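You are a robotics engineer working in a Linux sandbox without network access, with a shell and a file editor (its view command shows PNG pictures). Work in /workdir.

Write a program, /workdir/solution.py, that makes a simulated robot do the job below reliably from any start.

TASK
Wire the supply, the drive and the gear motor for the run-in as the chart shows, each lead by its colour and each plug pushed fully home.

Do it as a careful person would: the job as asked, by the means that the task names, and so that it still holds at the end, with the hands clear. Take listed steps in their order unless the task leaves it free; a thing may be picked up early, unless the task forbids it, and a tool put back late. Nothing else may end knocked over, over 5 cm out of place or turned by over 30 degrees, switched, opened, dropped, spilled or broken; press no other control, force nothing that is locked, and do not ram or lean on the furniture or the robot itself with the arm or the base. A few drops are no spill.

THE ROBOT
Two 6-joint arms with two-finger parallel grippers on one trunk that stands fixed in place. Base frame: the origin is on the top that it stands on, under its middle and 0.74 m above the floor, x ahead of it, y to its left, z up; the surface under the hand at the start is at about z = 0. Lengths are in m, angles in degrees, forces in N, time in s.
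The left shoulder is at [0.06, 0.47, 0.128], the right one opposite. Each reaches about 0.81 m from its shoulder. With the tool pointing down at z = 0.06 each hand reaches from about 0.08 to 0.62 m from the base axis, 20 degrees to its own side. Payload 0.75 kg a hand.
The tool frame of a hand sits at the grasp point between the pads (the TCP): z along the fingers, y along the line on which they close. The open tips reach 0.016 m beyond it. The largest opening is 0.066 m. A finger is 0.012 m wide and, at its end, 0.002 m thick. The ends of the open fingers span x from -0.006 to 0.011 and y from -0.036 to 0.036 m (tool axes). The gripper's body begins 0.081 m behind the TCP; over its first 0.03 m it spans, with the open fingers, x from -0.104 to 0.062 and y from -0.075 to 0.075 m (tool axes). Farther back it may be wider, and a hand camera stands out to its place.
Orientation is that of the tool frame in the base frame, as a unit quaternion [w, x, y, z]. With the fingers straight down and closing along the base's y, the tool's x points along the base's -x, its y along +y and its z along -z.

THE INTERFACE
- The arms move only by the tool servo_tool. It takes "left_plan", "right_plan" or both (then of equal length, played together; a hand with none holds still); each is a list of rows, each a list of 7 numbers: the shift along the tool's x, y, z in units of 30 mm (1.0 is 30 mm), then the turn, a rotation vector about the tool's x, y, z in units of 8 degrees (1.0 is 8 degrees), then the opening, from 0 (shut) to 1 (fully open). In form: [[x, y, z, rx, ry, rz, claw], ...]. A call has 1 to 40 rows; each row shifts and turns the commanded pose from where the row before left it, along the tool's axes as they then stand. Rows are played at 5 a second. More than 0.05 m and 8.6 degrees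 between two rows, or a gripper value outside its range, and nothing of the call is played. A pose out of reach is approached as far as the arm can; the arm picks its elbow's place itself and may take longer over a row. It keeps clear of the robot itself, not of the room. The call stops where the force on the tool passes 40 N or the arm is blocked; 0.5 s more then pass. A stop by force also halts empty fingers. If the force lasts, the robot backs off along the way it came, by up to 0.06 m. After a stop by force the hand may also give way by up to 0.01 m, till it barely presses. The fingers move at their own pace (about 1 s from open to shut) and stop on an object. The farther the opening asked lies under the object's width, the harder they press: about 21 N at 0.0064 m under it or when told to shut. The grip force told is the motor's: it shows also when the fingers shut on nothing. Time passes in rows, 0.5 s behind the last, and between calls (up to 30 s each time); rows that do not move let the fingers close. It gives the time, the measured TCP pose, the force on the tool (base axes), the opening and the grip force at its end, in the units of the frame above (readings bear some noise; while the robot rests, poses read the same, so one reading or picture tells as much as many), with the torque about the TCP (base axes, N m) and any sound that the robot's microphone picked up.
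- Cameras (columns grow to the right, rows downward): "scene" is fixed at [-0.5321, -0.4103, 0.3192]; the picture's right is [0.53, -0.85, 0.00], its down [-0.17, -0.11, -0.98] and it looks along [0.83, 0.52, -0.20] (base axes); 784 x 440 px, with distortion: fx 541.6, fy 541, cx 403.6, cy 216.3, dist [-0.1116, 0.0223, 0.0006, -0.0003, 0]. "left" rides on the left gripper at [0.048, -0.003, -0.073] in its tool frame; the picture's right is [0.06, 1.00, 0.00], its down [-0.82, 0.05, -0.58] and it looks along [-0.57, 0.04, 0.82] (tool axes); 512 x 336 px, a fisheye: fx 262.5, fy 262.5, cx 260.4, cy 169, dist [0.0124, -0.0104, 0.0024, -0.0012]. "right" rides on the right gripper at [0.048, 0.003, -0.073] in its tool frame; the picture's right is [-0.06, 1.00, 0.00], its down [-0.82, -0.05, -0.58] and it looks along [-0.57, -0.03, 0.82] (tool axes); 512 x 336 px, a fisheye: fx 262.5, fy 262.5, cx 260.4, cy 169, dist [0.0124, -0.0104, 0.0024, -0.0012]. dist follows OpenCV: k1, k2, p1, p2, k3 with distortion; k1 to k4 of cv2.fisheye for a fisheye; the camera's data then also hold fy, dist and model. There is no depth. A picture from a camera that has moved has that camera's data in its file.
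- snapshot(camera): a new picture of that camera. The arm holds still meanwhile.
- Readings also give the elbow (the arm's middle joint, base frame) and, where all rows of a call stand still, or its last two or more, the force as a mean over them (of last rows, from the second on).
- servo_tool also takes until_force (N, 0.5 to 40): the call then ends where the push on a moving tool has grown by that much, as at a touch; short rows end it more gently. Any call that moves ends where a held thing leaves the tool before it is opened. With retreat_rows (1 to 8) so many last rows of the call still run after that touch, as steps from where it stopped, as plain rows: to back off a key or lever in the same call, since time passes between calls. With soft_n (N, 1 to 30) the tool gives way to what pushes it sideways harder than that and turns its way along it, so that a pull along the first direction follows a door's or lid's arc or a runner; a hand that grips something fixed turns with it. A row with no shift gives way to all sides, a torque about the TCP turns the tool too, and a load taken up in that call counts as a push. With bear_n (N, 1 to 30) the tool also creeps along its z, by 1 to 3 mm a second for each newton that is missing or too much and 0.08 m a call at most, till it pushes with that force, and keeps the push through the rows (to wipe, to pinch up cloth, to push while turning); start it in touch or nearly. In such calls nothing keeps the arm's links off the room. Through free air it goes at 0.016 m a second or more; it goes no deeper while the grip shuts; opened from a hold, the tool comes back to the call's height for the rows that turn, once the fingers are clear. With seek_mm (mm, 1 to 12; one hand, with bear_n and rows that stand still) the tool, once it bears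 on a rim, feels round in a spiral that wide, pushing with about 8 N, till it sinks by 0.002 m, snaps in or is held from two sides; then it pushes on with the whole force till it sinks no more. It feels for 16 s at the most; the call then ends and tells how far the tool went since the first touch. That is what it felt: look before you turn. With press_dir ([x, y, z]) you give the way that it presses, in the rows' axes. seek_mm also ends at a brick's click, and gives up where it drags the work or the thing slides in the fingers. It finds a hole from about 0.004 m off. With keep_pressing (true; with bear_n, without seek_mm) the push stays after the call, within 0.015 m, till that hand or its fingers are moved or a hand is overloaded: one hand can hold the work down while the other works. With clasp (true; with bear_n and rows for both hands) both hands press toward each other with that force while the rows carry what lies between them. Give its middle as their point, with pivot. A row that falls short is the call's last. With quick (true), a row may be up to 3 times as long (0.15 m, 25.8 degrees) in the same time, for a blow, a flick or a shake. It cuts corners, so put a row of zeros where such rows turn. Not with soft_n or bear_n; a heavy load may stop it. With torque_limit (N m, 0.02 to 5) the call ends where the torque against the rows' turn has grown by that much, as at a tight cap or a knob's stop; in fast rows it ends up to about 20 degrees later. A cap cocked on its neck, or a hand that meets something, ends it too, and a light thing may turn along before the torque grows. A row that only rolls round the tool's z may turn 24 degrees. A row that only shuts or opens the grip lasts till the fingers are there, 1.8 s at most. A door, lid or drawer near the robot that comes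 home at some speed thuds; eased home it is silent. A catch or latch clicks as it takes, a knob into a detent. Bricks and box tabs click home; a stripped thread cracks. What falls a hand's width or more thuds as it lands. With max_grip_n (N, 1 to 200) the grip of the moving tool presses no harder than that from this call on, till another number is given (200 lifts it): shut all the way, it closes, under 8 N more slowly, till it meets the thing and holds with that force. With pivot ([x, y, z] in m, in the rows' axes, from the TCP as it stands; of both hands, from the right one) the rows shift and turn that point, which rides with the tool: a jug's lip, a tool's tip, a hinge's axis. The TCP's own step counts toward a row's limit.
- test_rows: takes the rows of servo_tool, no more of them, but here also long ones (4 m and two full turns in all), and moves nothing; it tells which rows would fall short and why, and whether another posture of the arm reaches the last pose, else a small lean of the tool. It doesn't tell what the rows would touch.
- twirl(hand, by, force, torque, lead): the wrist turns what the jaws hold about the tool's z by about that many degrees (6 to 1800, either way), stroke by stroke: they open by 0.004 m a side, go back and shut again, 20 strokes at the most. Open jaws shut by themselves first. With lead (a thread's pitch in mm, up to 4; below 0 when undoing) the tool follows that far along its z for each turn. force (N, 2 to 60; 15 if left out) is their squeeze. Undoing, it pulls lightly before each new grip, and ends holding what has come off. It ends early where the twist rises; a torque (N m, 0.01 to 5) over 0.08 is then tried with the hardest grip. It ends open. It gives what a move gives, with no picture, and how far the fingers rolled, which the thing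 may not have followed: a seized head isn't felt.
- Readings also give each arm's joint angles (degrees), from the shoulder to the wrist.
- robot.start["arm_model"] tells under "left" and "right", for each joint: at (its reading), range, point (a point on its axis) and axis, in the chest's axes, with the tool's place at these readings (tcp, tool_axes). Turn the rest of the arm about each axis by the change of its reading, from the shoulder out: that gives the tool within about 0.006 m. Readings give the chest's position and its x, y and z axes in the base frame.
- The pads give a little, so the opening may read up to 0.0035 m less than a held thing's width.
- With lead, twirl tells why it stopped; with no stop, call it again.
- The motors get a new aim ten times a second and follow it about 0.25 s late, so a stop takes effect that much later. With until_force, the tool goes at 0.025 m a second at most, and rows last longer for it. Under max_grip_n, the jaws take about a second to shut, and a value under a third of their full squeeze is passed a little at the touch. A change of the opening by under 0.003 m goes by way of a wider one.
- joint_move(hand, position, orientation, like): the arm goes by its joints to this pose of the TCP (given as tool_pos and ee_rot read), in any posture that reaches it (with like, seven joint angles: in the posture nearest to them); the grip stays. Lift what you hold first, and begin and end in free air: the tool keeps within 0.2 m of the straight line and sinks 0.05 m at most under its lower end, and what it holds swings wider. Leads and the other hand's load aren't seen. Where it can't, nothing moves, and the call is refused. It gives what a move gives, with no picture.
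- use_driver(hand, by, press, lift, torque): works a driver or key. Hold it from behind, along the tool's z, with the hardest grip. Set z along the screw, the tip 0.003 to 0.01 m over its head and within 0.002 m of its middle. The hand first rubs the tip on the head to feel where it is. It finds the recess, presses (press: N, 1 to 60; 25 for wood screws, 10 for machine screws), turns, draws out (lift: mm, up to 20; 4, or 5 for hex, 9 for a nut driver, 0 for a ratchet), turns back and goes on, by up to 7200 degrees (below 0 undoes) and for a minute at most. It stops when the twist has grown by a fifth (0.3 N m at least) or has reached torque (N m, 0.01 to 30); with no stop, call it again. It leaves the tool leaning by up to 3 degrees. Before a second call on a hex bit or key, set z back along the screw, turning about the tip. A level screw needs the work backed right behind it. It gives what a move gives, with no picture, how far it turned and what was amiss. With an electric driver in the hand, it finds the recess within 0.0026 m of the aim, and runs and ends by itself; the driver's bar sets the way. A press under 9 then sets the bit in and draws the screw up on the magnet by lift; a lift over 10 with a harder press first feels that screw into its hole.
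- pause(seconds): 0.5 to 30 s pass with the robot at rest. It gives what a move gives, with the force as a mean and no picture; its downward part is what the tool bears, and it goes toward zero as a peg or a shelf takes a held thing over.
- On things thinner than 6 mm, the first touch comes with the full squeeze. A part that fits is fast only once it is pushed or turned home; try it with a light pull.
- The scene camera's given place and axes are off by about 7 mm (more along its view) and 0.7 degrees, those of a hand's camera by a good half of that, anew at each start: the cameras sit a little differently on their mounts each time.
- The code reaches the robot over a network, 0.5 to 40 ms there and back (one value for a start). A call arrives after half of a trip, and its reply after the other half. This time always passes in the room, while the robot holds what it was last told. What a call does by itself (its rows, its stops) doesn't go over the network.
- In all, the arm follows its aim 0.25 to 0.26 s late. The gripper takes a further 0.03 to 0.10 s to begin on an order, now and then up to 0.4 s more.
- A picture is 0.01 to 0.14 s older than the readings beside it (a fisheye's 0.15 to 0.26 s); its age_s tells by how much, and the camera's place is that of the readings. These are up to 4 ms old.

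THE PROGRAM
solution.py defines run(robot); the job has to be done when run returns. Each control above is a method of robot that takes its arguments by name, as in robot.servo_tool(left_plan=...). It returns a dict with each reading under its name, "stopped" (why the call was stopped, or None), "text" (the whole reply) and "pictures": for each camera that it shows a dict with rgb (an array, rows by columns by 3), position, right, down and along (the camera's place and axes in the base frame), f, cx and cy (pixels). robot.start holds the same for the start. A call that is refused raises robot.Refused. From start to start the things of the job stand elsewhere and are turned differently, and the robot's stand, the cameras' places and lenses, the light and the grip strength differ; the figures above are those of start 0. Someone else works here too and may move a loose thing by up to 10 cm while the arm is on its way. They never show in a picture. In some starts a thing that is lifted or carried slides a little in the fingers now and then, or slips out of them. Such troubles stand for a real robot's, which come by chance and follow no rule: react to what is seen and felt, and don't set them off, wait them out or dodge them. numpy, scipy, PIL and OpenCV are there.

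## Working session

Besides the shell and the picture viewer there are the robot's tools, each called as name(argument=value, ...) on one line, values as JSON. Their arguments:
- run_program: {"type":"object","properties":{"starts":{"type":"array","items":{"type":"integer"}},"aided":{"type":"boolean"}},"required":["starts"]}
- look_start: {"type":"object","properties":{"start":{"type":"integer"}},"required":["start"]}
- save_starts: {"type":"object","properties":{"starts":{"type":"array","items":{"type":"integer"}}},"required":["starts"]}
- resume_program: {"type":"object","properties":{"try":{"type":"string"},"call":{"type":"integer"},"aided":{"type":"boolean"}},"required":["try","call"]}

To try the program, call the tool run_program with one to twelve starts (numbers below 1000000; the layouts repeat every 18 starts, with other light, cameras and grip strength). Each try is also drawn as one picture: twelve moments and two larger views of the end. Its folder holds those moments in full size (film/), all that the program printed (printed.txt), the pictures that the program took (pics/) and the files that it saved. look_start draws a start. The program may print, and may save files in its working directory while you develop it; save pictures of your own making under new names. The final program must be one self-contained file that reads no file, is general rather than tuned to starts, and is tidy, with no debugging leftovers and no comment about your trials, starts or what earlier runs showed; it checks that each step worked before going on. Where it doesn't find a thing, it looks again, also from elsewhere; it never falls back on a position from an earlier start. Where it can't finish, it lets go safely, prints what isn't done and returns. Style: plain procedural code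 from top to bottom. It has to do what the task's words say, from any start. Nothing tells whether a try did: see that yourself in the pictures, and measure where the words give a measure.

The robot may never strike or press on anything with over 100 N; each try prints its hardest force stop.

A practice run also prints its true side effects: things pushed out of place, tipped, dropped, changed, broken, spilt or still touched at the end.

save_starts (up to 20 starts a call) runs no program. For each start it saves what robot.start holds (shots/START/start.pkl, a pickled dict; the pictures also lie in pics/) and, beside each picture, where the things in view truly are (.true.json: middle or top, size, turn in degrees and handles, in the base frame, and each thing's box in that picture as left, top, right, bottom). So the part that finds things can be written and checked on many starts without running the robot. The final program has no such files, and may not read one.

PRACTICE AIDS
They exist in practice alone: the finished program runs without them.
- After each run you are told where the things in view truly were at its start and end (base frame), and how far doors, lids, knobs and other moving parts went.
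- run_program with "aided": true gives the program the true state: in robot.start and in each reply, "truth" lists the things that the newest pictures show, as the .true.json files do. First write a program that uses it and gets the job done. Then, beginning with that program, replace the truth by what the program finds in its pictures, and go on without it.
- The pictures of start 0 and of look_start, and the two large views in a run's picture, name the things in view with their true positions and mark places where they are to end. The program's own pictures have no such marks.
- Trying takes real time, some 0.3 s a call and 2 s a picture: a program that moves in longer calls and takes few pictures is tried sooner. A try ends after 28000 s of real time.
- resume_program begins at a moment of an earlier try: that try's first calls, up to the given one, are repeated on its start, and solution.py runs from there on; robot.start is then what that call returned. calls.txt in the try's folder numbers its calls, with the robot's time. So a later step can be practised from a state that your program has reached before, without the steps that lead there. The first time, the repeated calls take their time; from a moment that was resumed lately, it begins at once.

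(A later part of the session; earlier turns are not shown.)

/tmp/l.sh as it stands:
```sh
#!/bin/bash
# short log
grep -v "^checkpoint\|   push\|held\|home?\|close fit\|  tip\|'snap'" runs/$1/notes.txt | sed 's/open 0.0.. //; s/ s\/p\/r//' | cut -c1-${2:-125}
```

```bash
cd /workdir; sh /tmp/l.sh 038_start18 170 | head -230
```

```text
[0] bench [0.2197 0.0034 0.5318] chart None
[5] bench [0.2197 0.0034 0.5318] chart 24 V
[39] learnt [True, True] [31, 29]
[39] == LEAD green 0 [0, 0, 0, 0] {'red': -1.1, 'black': -1.0, 'orange': -2.8, 'green': -3.3}
[39] GRIP right green motor ENCODER body [-0.139 -0.23 ] -89 0 19 -5 cost 0.4
[46] shut 0.0 0.015 [ 0.3 -0.7 -0.2]
[47] pull [-0.1372 -0.2292] to [-0.1   -0.329  0.09 ] -78 end [-0.1892  0.1177] -> [-0.1673  0.0063] 101
[69] == LEAD green 1 [0, 0, 0, 0] {'red': -1.1, 'black': -1.0, 'orange': -2.7, 'green': -3.4}
[71] survey right -0.13 0.1 -20 [([-0.166, 0.007], 103, 0, 0.93)]
[71] GRIP right green None cable [-0.158 -0.026] 90 0 15 10 cost 4.7
[77] shut 0.0 0.0 [ 3.5 -0.7  1.8]
[79] shut 0.014 0.0 [-0.4  2.4 16.2]
[81] shut 0.028 0.0001 [ 0.6  2.8 31. ]
[83] shut 0.042 0.0002 [ 0.9  2.3 43.9]
[86] == LEAD green 1 [0, 0, 0, 1] {'red': -1.1, 'black': -1.0, 'orange': -2.8, 'green': -7.3}
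[86] GRIP right green None cable [-0.158 -0.028] 90 180 0 -10 cost 4.7
[92] shut 0.0 0.002 [-0.3  0.2  0.7]
[93] lay down at [-0.1181 -0.0359  0.0159] [-91.3247   0.     -10.    ] 
[98] == LEAD green 1 [0, 0, 0, 2] {'red': -1.1, 'black': -1.0, 'orange': -2.7, 'green': -2.7}
[100] survey right -0.11 0.06 0 [([-0.108, 0.006], 81, 0, 1.0)]
[100] GRIP right green ENCODER body [-0.108  0.006] 81 0 19 0 cost 3.6
[107] shut 0.0 0.0126 [ 0.   0.2 -0.7]
[111]    lost, or no room to push
[113] lay down at [-0.0803 -0.0005  0.0191] [60. 19.  0.] 
[118] == LEAD orange 1 [0, 0, 0, 3] {'red': -1.1, 'black': -1.0, 'orange': -2.7, 'green': -2.0}
[118] GRIP right orange motor POWER body [-0.208 -0.187] -112 180 -27 0 cost 2.3
[120] not there [([-0.142, 0.156], 97, 0, 1.0)]
[120] == LEAD green 1 [0, 0, 1, 3] {'red': -1.1, 'black': -1.0, 'orange': -0.3, 'green': -2.0}
[122] survey right -0.11 0.06 0 [([-0.085, -0.009], 59, 0, 0.98)]
[122] GRIP right green ENCODER body [-0.085 -0.009] 59 0 19 0 cost 0.2
[129] shut 0.0 0.0149 [1.3 1.7 0.5]
[154] == LEAD orange 2 [0, 0, 1, 0] {'red': -1.1, 'black': -1.0, 'orange': -2.3}
[154] GRIP right orange None cable [-0.126 -0.05 ] 100 0 0 0 cost 5.2
[160] shut 0.0 0.0031 [ 1.1 -0.  -0.4]
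[161] lay down at [-0.1971 -0.1314  0.0157] [141.2145  -0.       0.    ] 
[166] == LEAD red 2 [0, 0, 2, 0] {'red': -1.1, 'black': -1.0, 'orange': 0.4}
[166] GRIP left red 24 V body [-0.054  0.325] 79 0 14 -11 cost 0.8
[169] not there [([-0.12, -0.025], -102, 0, 0.91)]
[169] == LEAD black 2 [1, 0, 2, 0] {'red': 0.5, 'black': -1.0, 'orange': 0.4}
[169] GRIP left black 0 V body [-0.046  0.214] 79 -8 19 -11 cost 1.1
[176] shut 0.0 0.0138 [ 0.1  0.8 -0.8]
[177] pull [-0.0455  0.214 ] to [-0.1    0.319  0.09 ] 60 end [-0.0523 -0.1379] -> [-0.0808  0.0005] -73
[200] == LEAD red 3 [1, 0, 2, 0] {'red': -1.5, 'black': -0.1, 'orange': 0.4}
[200] GRIP left red 24 V body [-0.102  0.2  ] 84 0 19 0 cost 0.0
[207] shut 0.0 0.0152 [-0.6 -0.3  2.9]
[208] pull [-0.1018  0.2   ] to [-0.07   0.399  0.14 ] 78 end [-0.1205 -0.0252] -> [-0.1111  0.0798] -95
   !! call 209 stopped in row 6 (left hand): the force on the tool passed its limit at 57 N (the readings are from after the stop); the commanded pose is now the measured
   !! call 210 stopped in row 4 (left hand): the force on the tool passed its limit at 53 N (the readings are from after the stop); the commanded pose is now the measured
[212] lay down at [-0.1003  0.2695  0.0191] [60. 19.  0.] 
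[218] == LEAD black 3 [2, 0, 2, 0] {'red': 0.8, 'black': -3.1, 'orange': 1.6}
[220] survey left -0.11 0.06 0 [([-0.062, 0.259], 114, 0, 0.55)]
[220] GRIP left black - body [-0.062  0.259] 114 180 -21 18 cost 4.3
[222] not there []
[222] == LEAD black 3 [2, 1, 2, 0] {'red': 1.2, 'black': -3.1, 'orange': 0.1}
[224] survey left -0.11 0.21 0 []
[226] survey left -0.14 0.25 -20 [([-0.155, 0.067], -69, 0, 0.91)]
[226] GRIP left black - body [-0.155  0.067] -69 0 19 0 cost 0.8
[233] shut 0.0 0.0144 [ 1.4 -1.9  9.3]
[329] == LEAD orange 4 [2, 0, 2, 0] {'red': 1.2, 'orange': -0.5}
[329] GRIP right orange None cable [-0.228 -0.134] 70 0 0 0 cost 5.7
[332] not there [([-0.138, -0.223], -115, 0, 1.0), ([-0.165, 0.037], 86, 0, 0.85)]
[332] == LEAD red 4 [2, 0, 3, 0] {'red': -1.9, 'orange': 0.7}
[332] GRIP left red 24 V body [-0.092  0.221] -6 0 19 0 cost 1.4
[335] not there [([-0.184, -0.049], -128, 0, 0.96), ([-0.061, 0.223], 95, 0, 0.93)]
[335] == LEAD orange 4 [3, 0, 3, 0] {'red': 1.4, 'orange': 0.7}
[335] GRIP right orange None cable [-0.188 -0.124] 150 180 0 0 cost 4.5
[342] shut 0.0 0.0009 [-0.4  0.4 -0.5]
[343] lay down at [-0.2223 -0.2092  0.0157] [-5.0632 -0.      0.    ] 
[348] == LEAD orange 4 [3, 0, 4, 0] {'red': 1.4, 'orange': 1.0}
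[350] survey right -0.14 0.25 -20 [([-0.127, -0.231], -85, 0, 1.0)]
[352] survey right -0.13 0.1 -20 [([-0.127, -0.231], -86, 0, 1.0)]
[352] GRIP right orange None cable [-0.192 -0.19 ] 30 180 0 0 cost 4.7
[358] shut 0.0 0.0017 [-1.2 -0.6 -0.8]
[359] lay down at [-0.2104 -0.2269  0.0157] [-154.3011    0.        0.    ] 
[364] == LEAD red 4 [3, 0, 5, 0] {'red': 1.4, 'orange': 3.7}
[364] GRIP left red None cable [-0.066  0.148] 80 0 0 -10 cost 3.1
[371] shut 0.0 0.0029 [-0.5 -0.4  1.2]
[372] lay down at [-0.0886  0.0796  0.0159] [ 77.7996  -0.     -10.    ] 
[377] == LEAD red 4 [4, 0, 5, 0] {'red': 0.6, 'orange': 3.7}
[379] survey left -0.11 0.06 0 [([-0.071, 0.161], 100, 0, 1.0), ([-0.185, -0.049], -128, 0, 0.6)]
[379] GRIP left red 24 V body [-0.071  0.161] 100 -16 9 -5 cost 2.4
[386] shut 0.0 0.0139 [ 0.5  0.6 -0. ]
[387] pull [-0.0715  0.1612] to [-0.07   0.419  0.14 ] 78 end [-0.1846 -0.0486] -> [-0.1383  0.104 ] -102
[440] == LEAD red 5 [0, 0, 5, 0] {'red': -3.4, 'orange': 2.2}
[442] survey left -0.13 0.1 -20 []
[444] survey left -0.11 0.06 0 [([-0.114, 0.107], -90, 0, 0.77)]
[444] GRIP left red + body [-0.114  0.107] -90 0 19 0 cost 1.6
[446] crowded 6.0 0.0
[446] == LEAD red 5 [1, 0, 5, 0] {'red': -3.6, 'orange': 2.3}
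[446] GRIP left red None cable [-0.118  0.238] 110 180 0 0 cost 4.5
[452] shut 0.0 0.0011 [ 0.1  0.4 -0.1]
[453] lay down at [-0.2072  0.3143  0.0157] [-49.7869  -0.      -0.    ] 
[458] == LEAD red 5 [2, 0, 5, 0] {'red': -2.7, 'orange': 2.2}
[460] survey left -0.14 0.25 -20 [([-0.13, 0.214], -40, 0, 1.0)]
[460] GRIP left red + body [-0.13   0.214] -40 0 19 0 cost 0.0
[467] shut 0.0 0.0139 [ 0.1 -0.9  0.8]
[491] == LEAD orange 6 [0, 0, 5, 0] {'orange': 2.2}
[494] survey right -0.14 0.25 -20 [([-0.23, -0.07], 61, 0, 1.0), ([-0.124, -0.234], -82, 0, 1.0)]
[494] GRIP right orange MOTOR body [-0.23 -0.07] 61 0 19 5 cost 0.4
[501] shut 0.0 0.0137 [ 2.4 -0.2 -1. ]
[502] pull [-0.2291 -0.0714] to [-0.13   0.093  0.24 ] 40 end [-0.1243 -0.2338] -> [-0.1686 -0.1103] -75
[589] lay down at [-0.1194 -0.061   0.0198] [58.2811 18.9249  5.2865] 
[594] == LEAD orange 6 [0, 0, 6, 0] {'orange': 3.9}
[596] survey right -0.11 0.06 0 [([-0.115, -0.061], 47, 0, 1.0), ([-0.147, -0.199], -111, 0, 1.0)]
[596] GRIP right orange MOTOR body [-0.115 -0.061] 47 0 19 0 cost 0.3
[603] shut 0.0 0.0147 [-0.1  0.4  0.3]
[604] pull [-0.114  -0.0613] to [-0.13   0.093  0.265] 60 end [-0.1468 -0.1987] -> [-0.1627 -0.1027] -81
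   !! call 605 None [('right hand out of reach, approached as far as the arm can', 'row 13 (row 13: the arm is stretched; short by 0.004 m and 0.0 degrees)')]
[630] == LEAD orange 7 [0, 0, 0, 0] {'orange': -4.1}
[632] survey right -0.13 0.1 -20 [([-0.151, -0.18], -119, 0, 1.0)]
[632] GRIP right orange None cable [-0.164 -0.088] 130 180 0 0 cost 3.8
[638] shut 0.0 0.0017 [ 0.6  0.2 -0.4]
[639] lay down at [-0.1878 -0.1982  0.0157] [-10.7897  -0.       0.    ] 
[644] == LEAD orange 7 [0, 0, 1, 0] {'orange': -4.1}
[646] survey right -0.14 0.25 -20 [([-0.177, -0.239], -120, 0, 1.0)]
[646] GRIP right orange motor POWER body [-0.177 -0.239] -120 8 19 -18 cost 2.0
[653] shut 0.0 0.014 [-0.5  0.1  0.4]
[743] == LEAD orange 7 [0, 0, 1, 0] {'orange': -3.1}
[746] survey right -0.11 0.06 0 []
[749] survey left -0.11 0.06 0 []
[752] survey right -0.11 0.21 0 []
[755] survey left -0.11 0.21 0 [([-0.009, -0.07], 0, 0, 0.55)]
[755] GRIP right orange None cable [-0.116 -0.174] 80 0 0 0 cost 8.4
[762] shut 0.0 0.0 [-0.1 -0.9 -0.2]
[764] shut 0.014 0.002 [ 1.1  1.3 15.7]
[765] lay down at [-0.1892 -0.2559  0.0157] [70.221  0.     0.   ] 
   !! call 766 None [('heard', 'pop, pop')]
[790] == LEAD orange 6 [0, 0, 3, 0] {'orange': 2.3}
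[793] survey right -0.11 0.21 0 [([-0.074, -0.21], 26, 0, 0.98), ([-0.098, -0.096], 49, 0, 0.82)]
[793] GRIP right orange motor POWER body [-0.074 -0.21 ] 26 0 19 0 cost 0.0
[800] shut 0.0 0.0138 [-0.5 -0.7 -0.9]
[801] pull [-0.073  -0.2097] to [-0.13  -0.371  0.24 ] 0 end [-0.0983 -0.0963] -> [-0.1672 -0.2415] 64
[821] == LEAD orange 7 [0, 0, 0, 0] {'orange': -3.1}
[823] survey right -0.14 0.25 -20 [([-0.195, -0.288], -89, 0, 1.0)]
[823] GRIP right orange MOTOR body [-0.195 -0.288] -89 0 19 -11 cost 0.8
[830] shut 0.0 0.0142 [ 0.2 -0.8 -0.5]
[831] slipped
[835] == LEAD orange 7 [0, 0, 1, 0] {'orange': -3.1}
[837] survey right -0.14 0.25 -20 [([-0.19, -0.335], -94, 0, 1.0)]
[837] GRIP right orange MOTOR body [-0.19  -0.335] -94 188 -27 -11 cost 3.5
[844] shut 0.0 0.0144 [ 0.2 -1.6  0.4]
[923] lay down at [-0.0998 -0.0227  0.0169] [ 84.447  -26.4649 -12.3067] 
[928] == LEAD orange 7 [0, 0, 2, 0] {'orange': -2.4}
[930] survey right -0.11 0.06 0 [([-0.097, -0.031], -92, 0, 1.0)]
[930] GRIP right orange MOTOR body [-0.097 -0.031] -92 0 19 -5 cost 0.4
[937] shut 0.0 0.0141 [0.  0.8 1.5]
```

```bash
cd /workdir; cat src/i_pick.py
```

```text
# ---------------------------------------------------------------- choosing a grip

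def on_bench(pose, cable):
    """The pose, raised or lowered so that the fingertips stand just above the bench as they hold."""
    width, gap = (2 * CABLE_RADIUS, -0.0005) if cable else (0.018, 0.001)
    lowest = min(apply(pose, FINGERTIPS + [0, side * width / 2, 0])[:, 2].min() for side in (1, -1))
    up = [0, 0, 1] - pose[1][:, 1] * pose[1][2, 1]
    return moved(pose, up / up[2] * (gap - lowest))


def grip_pose(grip):
    """The tool's pose with its pads on both sides of the grip's spot, or a little behind it."""
    axes = grip["spot"][1] @ rot_z(grip["swing"]) @ rot_x(grip["roll"]) @ tool_axes(0, grip["pitch"])
    return on_bench((apply(grip["spot"], [-grip["back"], 0, 0]) - axes @ PAD, axes), grip["cable"])


def backed_off(pose, distance):
    return moved(pose, -distance * pose[1][:, 2])


def held_pose(pose, grip, opening=None):
    """Where in the tool's frame a lying plug comes to sit as the fingers shut on it at this pose.

    The square plug may stay caught by its edges, as the opening then tells.
    """
    plug, across = grip["plug"], pose[1][:, 1] * np.sign(np.cos(np.radians(grip["swing"])))
    flat = unit(across * [1, 1, 0])
    middle = middle_of(plug) - flat * (across @ (middle_of(plug) - pose[0])) / (across @ flat)
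    along = np.cross(flat, [0, 0, 1])
    held = middle + along * BODY_LENGTH / 2, np.c_[along, across, np.cross(along, across)]
    if grip["colour"] == "green":
        askew = roll_of(plug) - roll_of(held)
        held = rolled(held, askew if opening is None else np.copysign(np.interp(opening, *EDGE_GRIPS), askew))
    return compose(invert(pose), held)


def stretch(job, hand, place):
    """A cost for working far from the shoulder, where the arm is soft."""
    return max(0, np.linalg.norm(place - apply(job[hand]["footing"], shoulder(hand))) - 0.45) / 0.1


def remoteness(job, place):
    """A cost for a place on the bench that an upright hand can hardly reach."""
    return 5 * max(0, min(stretch(job, hand, place) for hand in HANDS) - 0.7)


def crowd_cost(job, colour, spot, swing, width):
    """A cost for other leads between the fingers or under them."""
    frame = spot[0], rot_z(heading_of(spot) + swing)
    crowd = [crowding(job, colour, apply(frame, [[x, side * (width + y), 0] for x in (-0.009, -0.002, 0.005) for y in reach]))
             for reach in ((-width, 0.002, 0.005), (0.007, 0.01)) for side in (1, -1)]
    return 8 * max(crowd[:2]) + max(crowd)


def grips_on(job, colour, plug, spot, cable, swings, pitches, rolls):
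    """Ways to take hold of a spot, each with a cost for being askew, crowded or tried in vain before."""
    width = 0.002 if cable else plug[0][2]
    for swing in swings:
        crowd, askew = crowd_cost(job, colour, spot, swing, width), abs(wrap(2 * swing)) / 2
        opening = 2 * width + (0.009 if crowd > 0.15 else 0.016) + 0.0003 * askew
        for hand, pitch, roll in itertools.product(HANDS, pitches, rolls):
            grip = {"hand": hand, "colour": colour, "plug": plug, "spot": spot, "cable": cable, "width": width, "opening": opening,
                    "swing": swing, "pitch": pitch, "roll": roll, "back": 0.0, "socket": None, "crowd": crowd}
            place, axes = grip_pose(grip)
            again = sum(0.7 + 2.0 * (np.trace(axes.T @ failed[1]) > 2.95) for failed in job["failed"]
                        if np.linalg.norm(failed[0] - place) < 0.012)
            grip["cost"] = (crowd + 5 * under_arcs(job, wired(job), spot[0]) + again + stretch(job, hand, place)
                            + askew / 15 + abs(pitch - pitches[0]) / 20 + (roll / 15) ** 2
                            + (colour == "green") * (2.0 if cable else abs(roll) / 15))
            yield grip


def within_reach(job, grip, pose, margin=0.004):
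    """Joint angles for gripping at this pose if the hand can come in along its fingers, else None."""
    q = feasible(job, grip["hand"], pose, grip["opening"], margin)
    above = None if q is None else feasible(job, grip["hand"], backed_off(pose, APPROACH), grip["opening"], 2 * margin)
    return q if above is not None and abs(above - q).max() < 60 else None


def serves_socket(job, grip):
    """Whether the hand can take the plug with this grip and bring it home, even if it tilts a little in the fingers."""
    pose = grip_pose(grip)
    q = within_reach(job, grip, pose)
    if q is None:
        return False
    grip = dict(grip, wound=wound_heading(job, grip["hand"], q))
    return all(entry_for(job, grip, tilted(held_pose(pose, grip, opening), tilt), margin)
               for tilt, opening, margin in ((0.0, None, 0.003), (-2.5, 0.0, 0.001), (2.5, 0.0, 0.001)))


def body_spot(plug):
    """The middle of a plug's body, with axes square to the faces that stand most upright."""
    return middle_of(plug), rot_z(heading_of(plug)) @ rot_x(wrap(4 * roll_of(plug)) / 4)


def body_grips(job, colour, plug, swings, pitches, rolls):
    return list(grips_on(job, colour, plug, body_spot(plug), False, swings, pitches, rolls))


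def rear_hold(pitch):
    """How far behind its middle an upright hand holds a plug, to stay clear of the face."""
    return 0.011 * ramp(abs(pitch), 14, 2)


def pushing_grips(job, colour, plug, name, swings, rolls):
    """Grips for taking a plug to this socket.  With the hand turned round, its camera barely sees the socket."""
    facing = body_grips(job, colour, plug, swings, (19, 25, 30, 14, 9, 5, 1), rolls)
    turned = body_grips(job, colour, plug, np.add(swings, 180), (-27, -21), rolls)
    return [dict(grip, socket=name, back=rear_hold(grip["pitch"]), cost=grip["cost"] + rear_hold(grip["pitch"]) / 0.02 + extra)
            for grips, extra in ((facing, 0.0), (turned, 2.2)) for grip in grips]


def is_caught(job, colour, plug):
    """Whether the last plug of a lead lies in another's arc, which its cable would hook on the way to the socket."""
    names = open_sockets(job, colour)
    return len(names) == 1 and any(beyond_arc(job, other, middle_of(plug)) < 0 < beyond_arc(job, other, before_socket(names[0]))
                                   for other in wired(job))


def plugging_grip(job, colour):
    """The best grip that takes a plug of this lead straight to its socket, or None."""
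    grips, dearest = [], 4.5 + 1.5 * max(0, job["setbacks"][colour] - PATIENCE)
    for plug in (plug for plug in next_plugs(job, colour) if not on_its_side(plug) and not towing_plugs(job, colour)):
        name = socket_for(job, colour, plug)
        for grip in pushing_grips(job, colour, plug, name, (0, 8, -8, 16, -16, 27, -27), (0, 5, -5, 11, -11, 18, -18)):
            cost = grip["cost"] + stretch(job, grip["hand"], socket_place(name)) + 5 * is_caught(job, colour, plug)
            if cost < dearest:
                grips.append(dict(grip, cost=cost))
    return next((grip for grip in sorted(grips, key=lambda grip: grip["cost"]) if serves_socket(job, grip)), None)


def shifting_grip(job, colour):
    """The best grip, on a plug or on the cable near it, for laying that plug in a better place; or None."""
    grips, spots, seen = [], cable_spots(job, colour), plugs_to_take(job, colour)
    swings, rolls = (0, 180, 20, -20, 160, -160, 38, -38, 142, -142), (0, 10, -10, 20, -20, 28, -28)
    for plug in seen or [hidden_plug(job, colour)]:
        goal = before_socket(socket_for(job, colour, plug))
        found = body_grips(job, colour, plug, swings, (10, -5, 25, 38), rolls[:5]) if seen else []
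        for spot, score in spots:
            apart = np.linalg.norm(spot[0] - apply(plug, [-BODY_LENGTH - RELIEF_LENGTH, 0, 0]))
            if 0.008 < apart < 0.14:
                found += [dict(grip, cost=grip["cost"] + 2 - score + apart / 0.03)
                          for grip in grips_on(job, colour, plug, spot, True, swings, (0, 15, 30), rolls)]
        caught, places = is_caught(job, colour, plug), resting_places(job, colour, plug)
        grips += [(dict(grip, cost=grip["cost"] + 8 * (caught and across_arcs(job, grip["spot"][0], goal))), places) for grip in found if places]
    grips.sort(key=lambda pair: pair[0]["cost"])
    reachable, best = (pair for pair in grips if within_reach(job, pair[0], grip_pose(pair[0])) is not None), (np.inf, None)
    for grip, places in itertools.islice(reachable, 25):
        if grip["cost"] + places[0][0] < best[0] - 0.5:
            cost = grip["cost"] + resting_pose(job, grip, places)[0]
            best = (cost, grip) if cost < best[0] else best
    return best[1]


def waiting_cost(job, colour, name, plug):
    """How poor a place it is for a plug to lie in until it is taken to this socket."""
    middle = middle_of(plug)
    by_robot = ramp(robot_distance(apply(bench_pose(job["bench"]), middle)), 0.075, 0.04)
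    return (abs(middle[0] + 0.11) / 0.05 + abs(middle[1] - SOCKETS[name][1]) / 0.12 + 3 * by_robot + remoteness(job, middle)
            + 12 * crowding(job, colour, apply(plug, ROOM_POINTS)) + 5 * under_arcs(job, wired(job), middle))


def in_leash(names, plug):
    """Whether a plug can lie here without its cable pulling at the other end, which is in one of these sockets."""
    return all(np.linalg.norm(apply(plug, [-0.06, 0, 0]) - before_socket(name)) < 0.24 for name in names)


def towed_plug(job, colour, plug):
    """The lead's other plug, if that one is to go in next but lies far from the lead's arm; moving this one draws it near."""
    hand = min(HANDS, key=lambda hand: sum(stretch(job, hand, socket_place(name)) for name in job["chart"][colour]))
    return next((other for other in next_plugs(job, colour) if job["setbacks"][colour] < PATIENCE
                 and stretch(job, hand, other[0]) > max(1.2, stretch(job, hand, plug[0]) + 0.5)), None)


def towing_plugs(job, colour):
    return [plug for plug in free_plugs(job, colour) if towed_plug(job, colour, plug)]


def plugs_to_take(job, colour):
    return towing_plugs(job, colour) or next_plugs(job, colour)


def overshoot(start, goal):
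    """How far beyond and above its place a towing plug is led before it is laid down."""
    return 0.06 * unit((goal[0] - start[0]) * [1, 1, 0]) + [0, 0, 0.07]


def trailing_pose(towed, plug, target):
    return dragged(middle_of(towed), apply(plug, BEHIND), apply(target, BEHIND) + overshoot(plug, target))


def can_be_plugged(job, colour, name, plug):
    return any(serves_socket(job, grip) for grip in pushing_grips(job, colour, plug, name, (0,), (0,)))


def resting_places(job, colour, plug):
    """Poses in the open to which a plug could be moved, the best first.

    Each comes with its cost and with a test of whether the lead can then be plugged in.
    """
    towed, anchors = towed_plug(job, colour, plug), filled_sockets(job, colour)
    name, others, places = socket_for(job, colour, towed or plug), [other for other in COLOURS if other != colour], []
    grid = (np.arange(-0.03, -0.16, -0.03), np.arange(-0.54, 0.55, 0.03)) if towed else (np.arange(-0.08, -0.17, -0.02), np.arange(-0.3, 0.31, 0.03))
    for x, y, heading in itertools.product(*grid, range(-90, 91, 30)):
        target = lying(np.array([x, y]) + rot_z(heading)[:2, 0] * BODY_LENGTH / 2, heading, LYING_HEIGHT)
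        way, turned = np.linalg.norm(middle_of(target) - middle_of(plug)), abs(wrap(heading - heading_of(plug)))
        if way > 0.025 and in_leash(anchors, target) and not (towed and turned > 35):
            waiting = trailing_pose(towed, plug, target) if towed else target
            cost = (waiting_cost(job, colour, name, waiting) + curl_cost(colour, anchors, target) + way / (0.5 if towed else 0.1)
                    + turned / 50 + abs(heading) / 150 + 3 * under_arcs(job, others, middle_of(waiting)))
            places.append((cost, target, functools.cache(lambda waiting=waiting: towed or can_be_plugged(job, colour, name, waiting))))
    return sorted(places, key=lambda place: place[0])


def resting_pose(job, grip, places):
    """The cost and the tool's pose for laying the gripped end in the best of these places that the hand can get to."""
    hand, pose = grip["hand"], grip_pose(grip)
    wound = wound_heading(job, hand, joints_for(job, hand, pose))
    plug = lying(grip["plug"][0], heading_of(grip["plug"]) + wrap(2 * grip["swing"]) / 2, LYING_HEIGHT)
    places = [(cost + 6 * across_arcs(job, pose[0], middle_of(target)), target, serves) for cost, target, serves in places]
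    for cost, target, serves in sorted(places, key=lambda place: place[0])[:80]:
        rest = on_bench(compose(compose(target, invert(plug)), pose), grip["cable"])
        q = within_reach(job, grip, rest)
        if q is not None and abs(wound_heading(job, hand, q) - wound) < 150 and serves():
            return cost, rest
    return np.inf, pose


# ---------------------------------------------------------------- picking up and laying down

def find_again(job, grip, view):
    """The grip, set right by a close view; None if the lead is no longer there."""
    notice(job, view)
    if grip["cable"]:
        spots = [(None, spot) for spot, _ in cable_spots(job, grip["colour"])]
    else:
        spots = [(plug, body_spot(plug)) for plug, _ in job["lying"][grip["colour"]] if not (grip["socket"] and on_its_side(plug))]
    for plug, spot in sorted(spots, key=lambda pair: np.linalg.norm(pair[1][0] - grip["spot"][0])):
        turned = wrap(heading_of(spot) - heading_of(grip["spot"]))
        turned = wrap(2 * turned) / 2 if grip["cable"] else turned
        if np.linalg.norm(spot[0] - grip["spot"][0]) < 0.012 and max(abs(turned), abs(roll_of(spot) - roll_of(grip["spot"]))) < 15:
            return dict(grip, plug=plug or grip["plug"], spot=(spot[0], rot_z(turned) @ grip["spot"][1]))
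    return None


def take_hold(job, grip):
    """Come down on the spot and shut the fingers; gives the grip as taken, or None where nothing is rightly held."""
    hand, colour = grip["hand"], grip["colour"]
    work_with(job, hand)
    job["failed"].append(grip_pose(grip))
    if not go(job, hand, joints_for(job, hand, backed_off(grip_pose(grip), APPROACH)), 0.044, 0.01):
        note("no way to the grip")
        return None
    grip = find_again(job, grip, look(job, hand))
    if grip is None or within_reach(job, grip, grip_pose(grip), -0.001) is None:
        note("not there" if grip is None else "no longer in reach", [(middle_of(plug)[:2].round(3).tolist(), round(heading_of(plug)), round(roll_of(plug)), round(float(share), 2)) for plug, share in job["lying"][colour]])
        return None
    if crowd_cost(job, colour, grip["spot"], grip["swing"], grip["width"]) > grip["crowd"] + 3:
        note("crowded", crowd_cost(job, colour, grip["spot"], grip["swing"], grip["width"]), grip["crowd"])
        return None
    if not slide(job, hand, backed_off(grip_pose(grip), 0.024), grip["opening"] + 0.004):
        return None
    if not grip["cable"]:
        view = look(job, hand)
        plug, share = fit_lying(view, camera_of(job, view), colour, grip["plug"])
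        note("close fit", round(share, 2), ((plug[0] - grip["plug"][0]) * 1000).round(1), round(heading_of(plug) - heading_of(grip["plug"]), 1))
        if share > 0.7 and on_its_side(plug) and grip["socket"]:
            job["lying"][colour] = distinct([(plug, 1.1)] + job["lying"][colour])
            return None
        if share > 0.4:
            plug = on_edge(plug, roll_of(grip["plug"]))
            grip = dict(grip, plug=plug, spot=body_spot(plug))
    if slide(job, hand, backed_off(grip_pose(grip), 0.006), grip["opening"]) and shut_on(job, grip):
        return dict(grip, wound=wound_heading(job, hand, job[hand]["q"]))
    let_go(job, hand, grip["opening"])
    return None


def shut_on(job, grip):
    """Shut the fingers at the bench, or ever higher for a cable that hangs in the air; True if they hold.

    The lower finger of a rolled hand stands lower while open, so such a hand comes fully down only as it shuts.
    """
    hand, pose = grip["hand"], grip_pose(grip)
    dip = grip["cable"] * (grip["opening"] / 2 - grip["width"]) * abs(pose[1][2, 1])
    for rise in (0.0, 0.014, 0.028, 0.042) if grip["cable"] else (0.0,):
        if not slide(job, hand, moved(pose, [0, 0, rise or dip]), 0.016 if rise else None, rest=3 if rise else 1, learn=0.0):
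            break
        if rise or dip < 0.0005:
            send(job, hand, [], 0.0, rest=5)
        else:
            slide(job, hand, pose, 0.0, rest=5, learn=0.0)
        note("shut", rise, job[hand]["opening"], ((tool(job, hand)[0] - pose[0]) * 1000).round(1))
        if job[hand]["opening"] > 0.0008:
            return holds(job, grip)
    return False


def holds(job, grip):
    squarely = grip["socket"] and not (grip["colour"] == "green" and abs(grip["roll"]) > 5)
    low, high = (0.0008, 0.008) if grip["cable"] else (0.012, 0.0164 if squarely else 0.022)
    return low < job[grip["hand"]]["opening"] < high


def let_go(job, hand, opening):
    """Ease off, open the fingers and draw them away."""
    if job[hand]["unsure"]:
        take_over(job, hand, 0.0)
    follow(job, hand, [job[hand]["q"]], learn=0.0)
    send(job, hand, [], opening, rest=4)
    draw_back(job, hand)


def draw_back(job, hand):
    place, axes = tool(job, hand)
    for way in (-axes[:, 2], np.array([0, 0, 1.0]), unit([-1, 0, 2])):
        pose = place + way * max(0.045, (CARRY_HEIGHT - place[2]) / way[2]), axes
        if feasible(job, hand, pose, job[hand]["opening"], 0.002) is not None:
            return slide(job, hand, pose)
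    return False


def lay_down(job, grip):
    hand, colour, towed = grip["hand"], grip["colour"], towed_plug(job, grip["colour"], grip["plug"])
    pose = resting_pose(job, grip, resting_places(job, colour, grip["plug"]))[1]
    note("lay down at", pose[0], tool_angles(pose[1]), "towing" if towed else "")
    if towed:
        job["expected"][colour] = middle_of(trailing_pose(towed, grip["plug"], (pose[0], grip["plug"][1])))
        beyond = feasible(job, hand, moved(pose, overshoot(grip["plug"], pose)), 0.02, 0.008)
        if beyond is not None:
            go(job, hand, beyond, margin=0.008)
    above = joints_for(job, hand, backed_off(pose, APPROACH))
    if above is not None and go(job, hand, above, margin=0.008):
        slide(job, hand, moved(pose, [0, 0, 0.001]), learn=0.0)
    let_go(job, hand, grip["opening"] + 0.004)


# ---------------------------------------------------------------- rolling the square plug off its side

def neck_pose(plug, swing, roll):
    """The tool's pose with its pads on both sides of a lying plug's strain relief, rolled about it."""
    axes = rot_z(heading_of(plug)) @ rot_x(roll) @ tool_axes(swing)
    return apply(on_edge(plug, 0), NECK) - axes @ NECK_PAD, axes


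def clear_of(pose):
    return moved(backed_off(pose, 0.016), [0, 0, 0.03])


def clear_posture(job, hand, pose):
    """Joint angles for a grip on the neck if the hand can come and go there, else None."""
    for each in (backed_off(pose, 0.016), clear_of(pose)):
        if feasible(job, hand, each, NECK_OPENING, 0.002) is None:
            return None
    return feasible(job, hand, pose, NECK_OPENING, 0.001)


def rolling_move(job, colour, plug, hands):
    """The best (hand, swing, angle, pose to take, pose to let go) for rolling a plug flat by its neck, or None.

    The plug stays flat only if its cable ends up drawn out, unbent and untwisted, so both ways round are tried in turn.
    """
    name, anchors, neck, options = socket_for(job, colour, plug), filled_sockets(job, colour), (apply(plug, NECK), plug[1]), []
    if crowd_cost(job, colour, neck, 0, 0.004) > 3 or under_arcs(job, wired(job), neck[0]) > 0.5:
        return None
    needed = 84 if abs(roll_of(plug)) > 60 else 48
    takes = [(hand, swing, first) for hand, swing, first in itertools.product(hands, (0, 180), range(-44, 45, 11))
             if clear_posture(job, hand, neck_pose(plug, swing, first)) is not None]
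    for ahead, aside in itertools.product(np.arange(0, 0.161, 0.02), np.arange(-0.06, 0.061, 0.015)):
        target = lying(apply(on_edge(plug, 0), [ahead, aside, 0]), heading_of(plug) + np.degrees(aside / 0.22), LYING_HEIGHT)
        if ahead > 0 and not (anchors and in_leash(anchors, target)):
            continue
        cost = waiting_cost(job, colour, name, target) + curl_cost(colour, anchors, target) + np.hypot(ahead, aside) / 0.08
        for (hand, swing, first), last in itertools.product(takes, range(-44, 45, 11)):
            if 44 <= abs(last - first) <= needed + 7 and (last - first) * job["last roll"] <= 0:
                options.append((cost + (needed - abs(last - first)) / 15 + (last > first) + stretch(job, hand, neck[0]) + swing / 360,
                                hand, swing, first, last, target))
    for _, hand, swing, first, last, target in sorted(options, key=lambda option: option[0]):
        take, rest = neck_pose(plug, swing, first), neck_pose(target, swing, last)
        q = clear_posture(job, hand, rest)
        if q is not None and abs(q - joints_for(job, hand, take)).max() < 150:
            return hand, swing, last - first, take, rest
    return None


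def look_down_on(job, hand, place, heading):
    goal = nearest_posture(job, hand, np.r_[place[:2], 0.075], heading, 10, 0.044, 0.01)
    if goal is not None and go(job, hand, goal, 0.044, 0.01):
        notice(job, look(job, hand))


def roll_flat(job, colour):
    """If the plug to be taken next lies on its side and can be rolled where it is, do that and give True."""
    plug = next(iter(next_plugs(job, colour)), None)
    if plug is None or not on_its_side(plug) or is_caught(job, colour, plug):
        return False
    move = rolling_move(job, colour, plug, HANDS)
    if move is None:
        return False
    hand, heading = move[0], heading_of(plug) + move[1]
    work_with(job, hand)
    look_down_on(job, hand, middle_of(plug), heading)
    plug = next(iter(next_plugs(job, colour)), None)
    move = plug and on_its_side(plug) and rolling_move(job, colour, plug, [hand])
    if move and go(job, hand, joints_for(job, hand, clear_of(move[3])), NECK_OPENING, 0.006):
        job["last roll"], take, rest = move[2:]
        note("ROLL", hand, middle_of(plug)[:2].round(3), round(heading_of(plug)), round(roll_of(plug)), tool_angles(take[1]).round(), rest[0].round(3), tool_angles(rest[1]).round())
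        if all(slide(job, hand, backed_off(take, back), learn=0.6 * (back > 0)) for back in (0.016, 0.006, 0.0)):
            send(job, hand, [], 0.0, rest=5)
        note("neck", job[hand]["opening"], job[hand]["force"])
        if 0.003 < job[hand]["opening"] < 0.01 and slide(job, hand, moved(take, [0, 0, 0.02])):
            if go(job, hand, joints_for(job, hand, moved(rest, [0, 0, 0.02])), margin=0.004):
                slide(job, hand, moved(rest, [0, 0, -0.001]), learn=0.0)
        pose = tool(job, hand)
        send(job, hand, [], NECK_OPENING, rest=4)
        slide(job, hand, backed_off(pose, 0.016), learn=0.0)
        slide(job, hand, clear_of(pose))
        job["failed"] = []
        job["lying"][colour] = [fit for fit in job["lying"][colour] if fit[0] is not plug]
        job["expected"][colour] = rest[0]
        look_down_on(job, hand, rest[0] + 0.02 * plug[1][:, 0], heading)
        note("now", [(middle_of(plug)[:2].round(3).tolist(), round(heading_of(plug)), round(roll_of(plug)), round(float(share), 2)) for plug, share in job["lying"][colour]])
    return True


NECK = np.array([-BODY_LENGTH - 0.008, 0.0, 0.0])
NECK_PAD = np.array([0.003, 0.0, 0.0115])
NECK_OPENING = 0.016
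FINGERTIPS = np.array([[-0.002, 0.0, 0.0152], [0.0085, 0.0, 0.0162]])
PAD = np.array([0.003, 0.0, 0.0105])
EDGE_GRIPS = ((0.0153, 0.0162, 0.0173, 0.0191, 0.0203, 0.0208), (0, 5, 10, 20, 30, 40))
APPROACH = 0.06
CARRY_HEIGHT = 0.085
ROOM_POINTS = np.array([[x, y, 0] for x in np.arange(-0.04, 0.011, 0.005) for y in np.arange(-0.018, 0.019, 0.004)])
```

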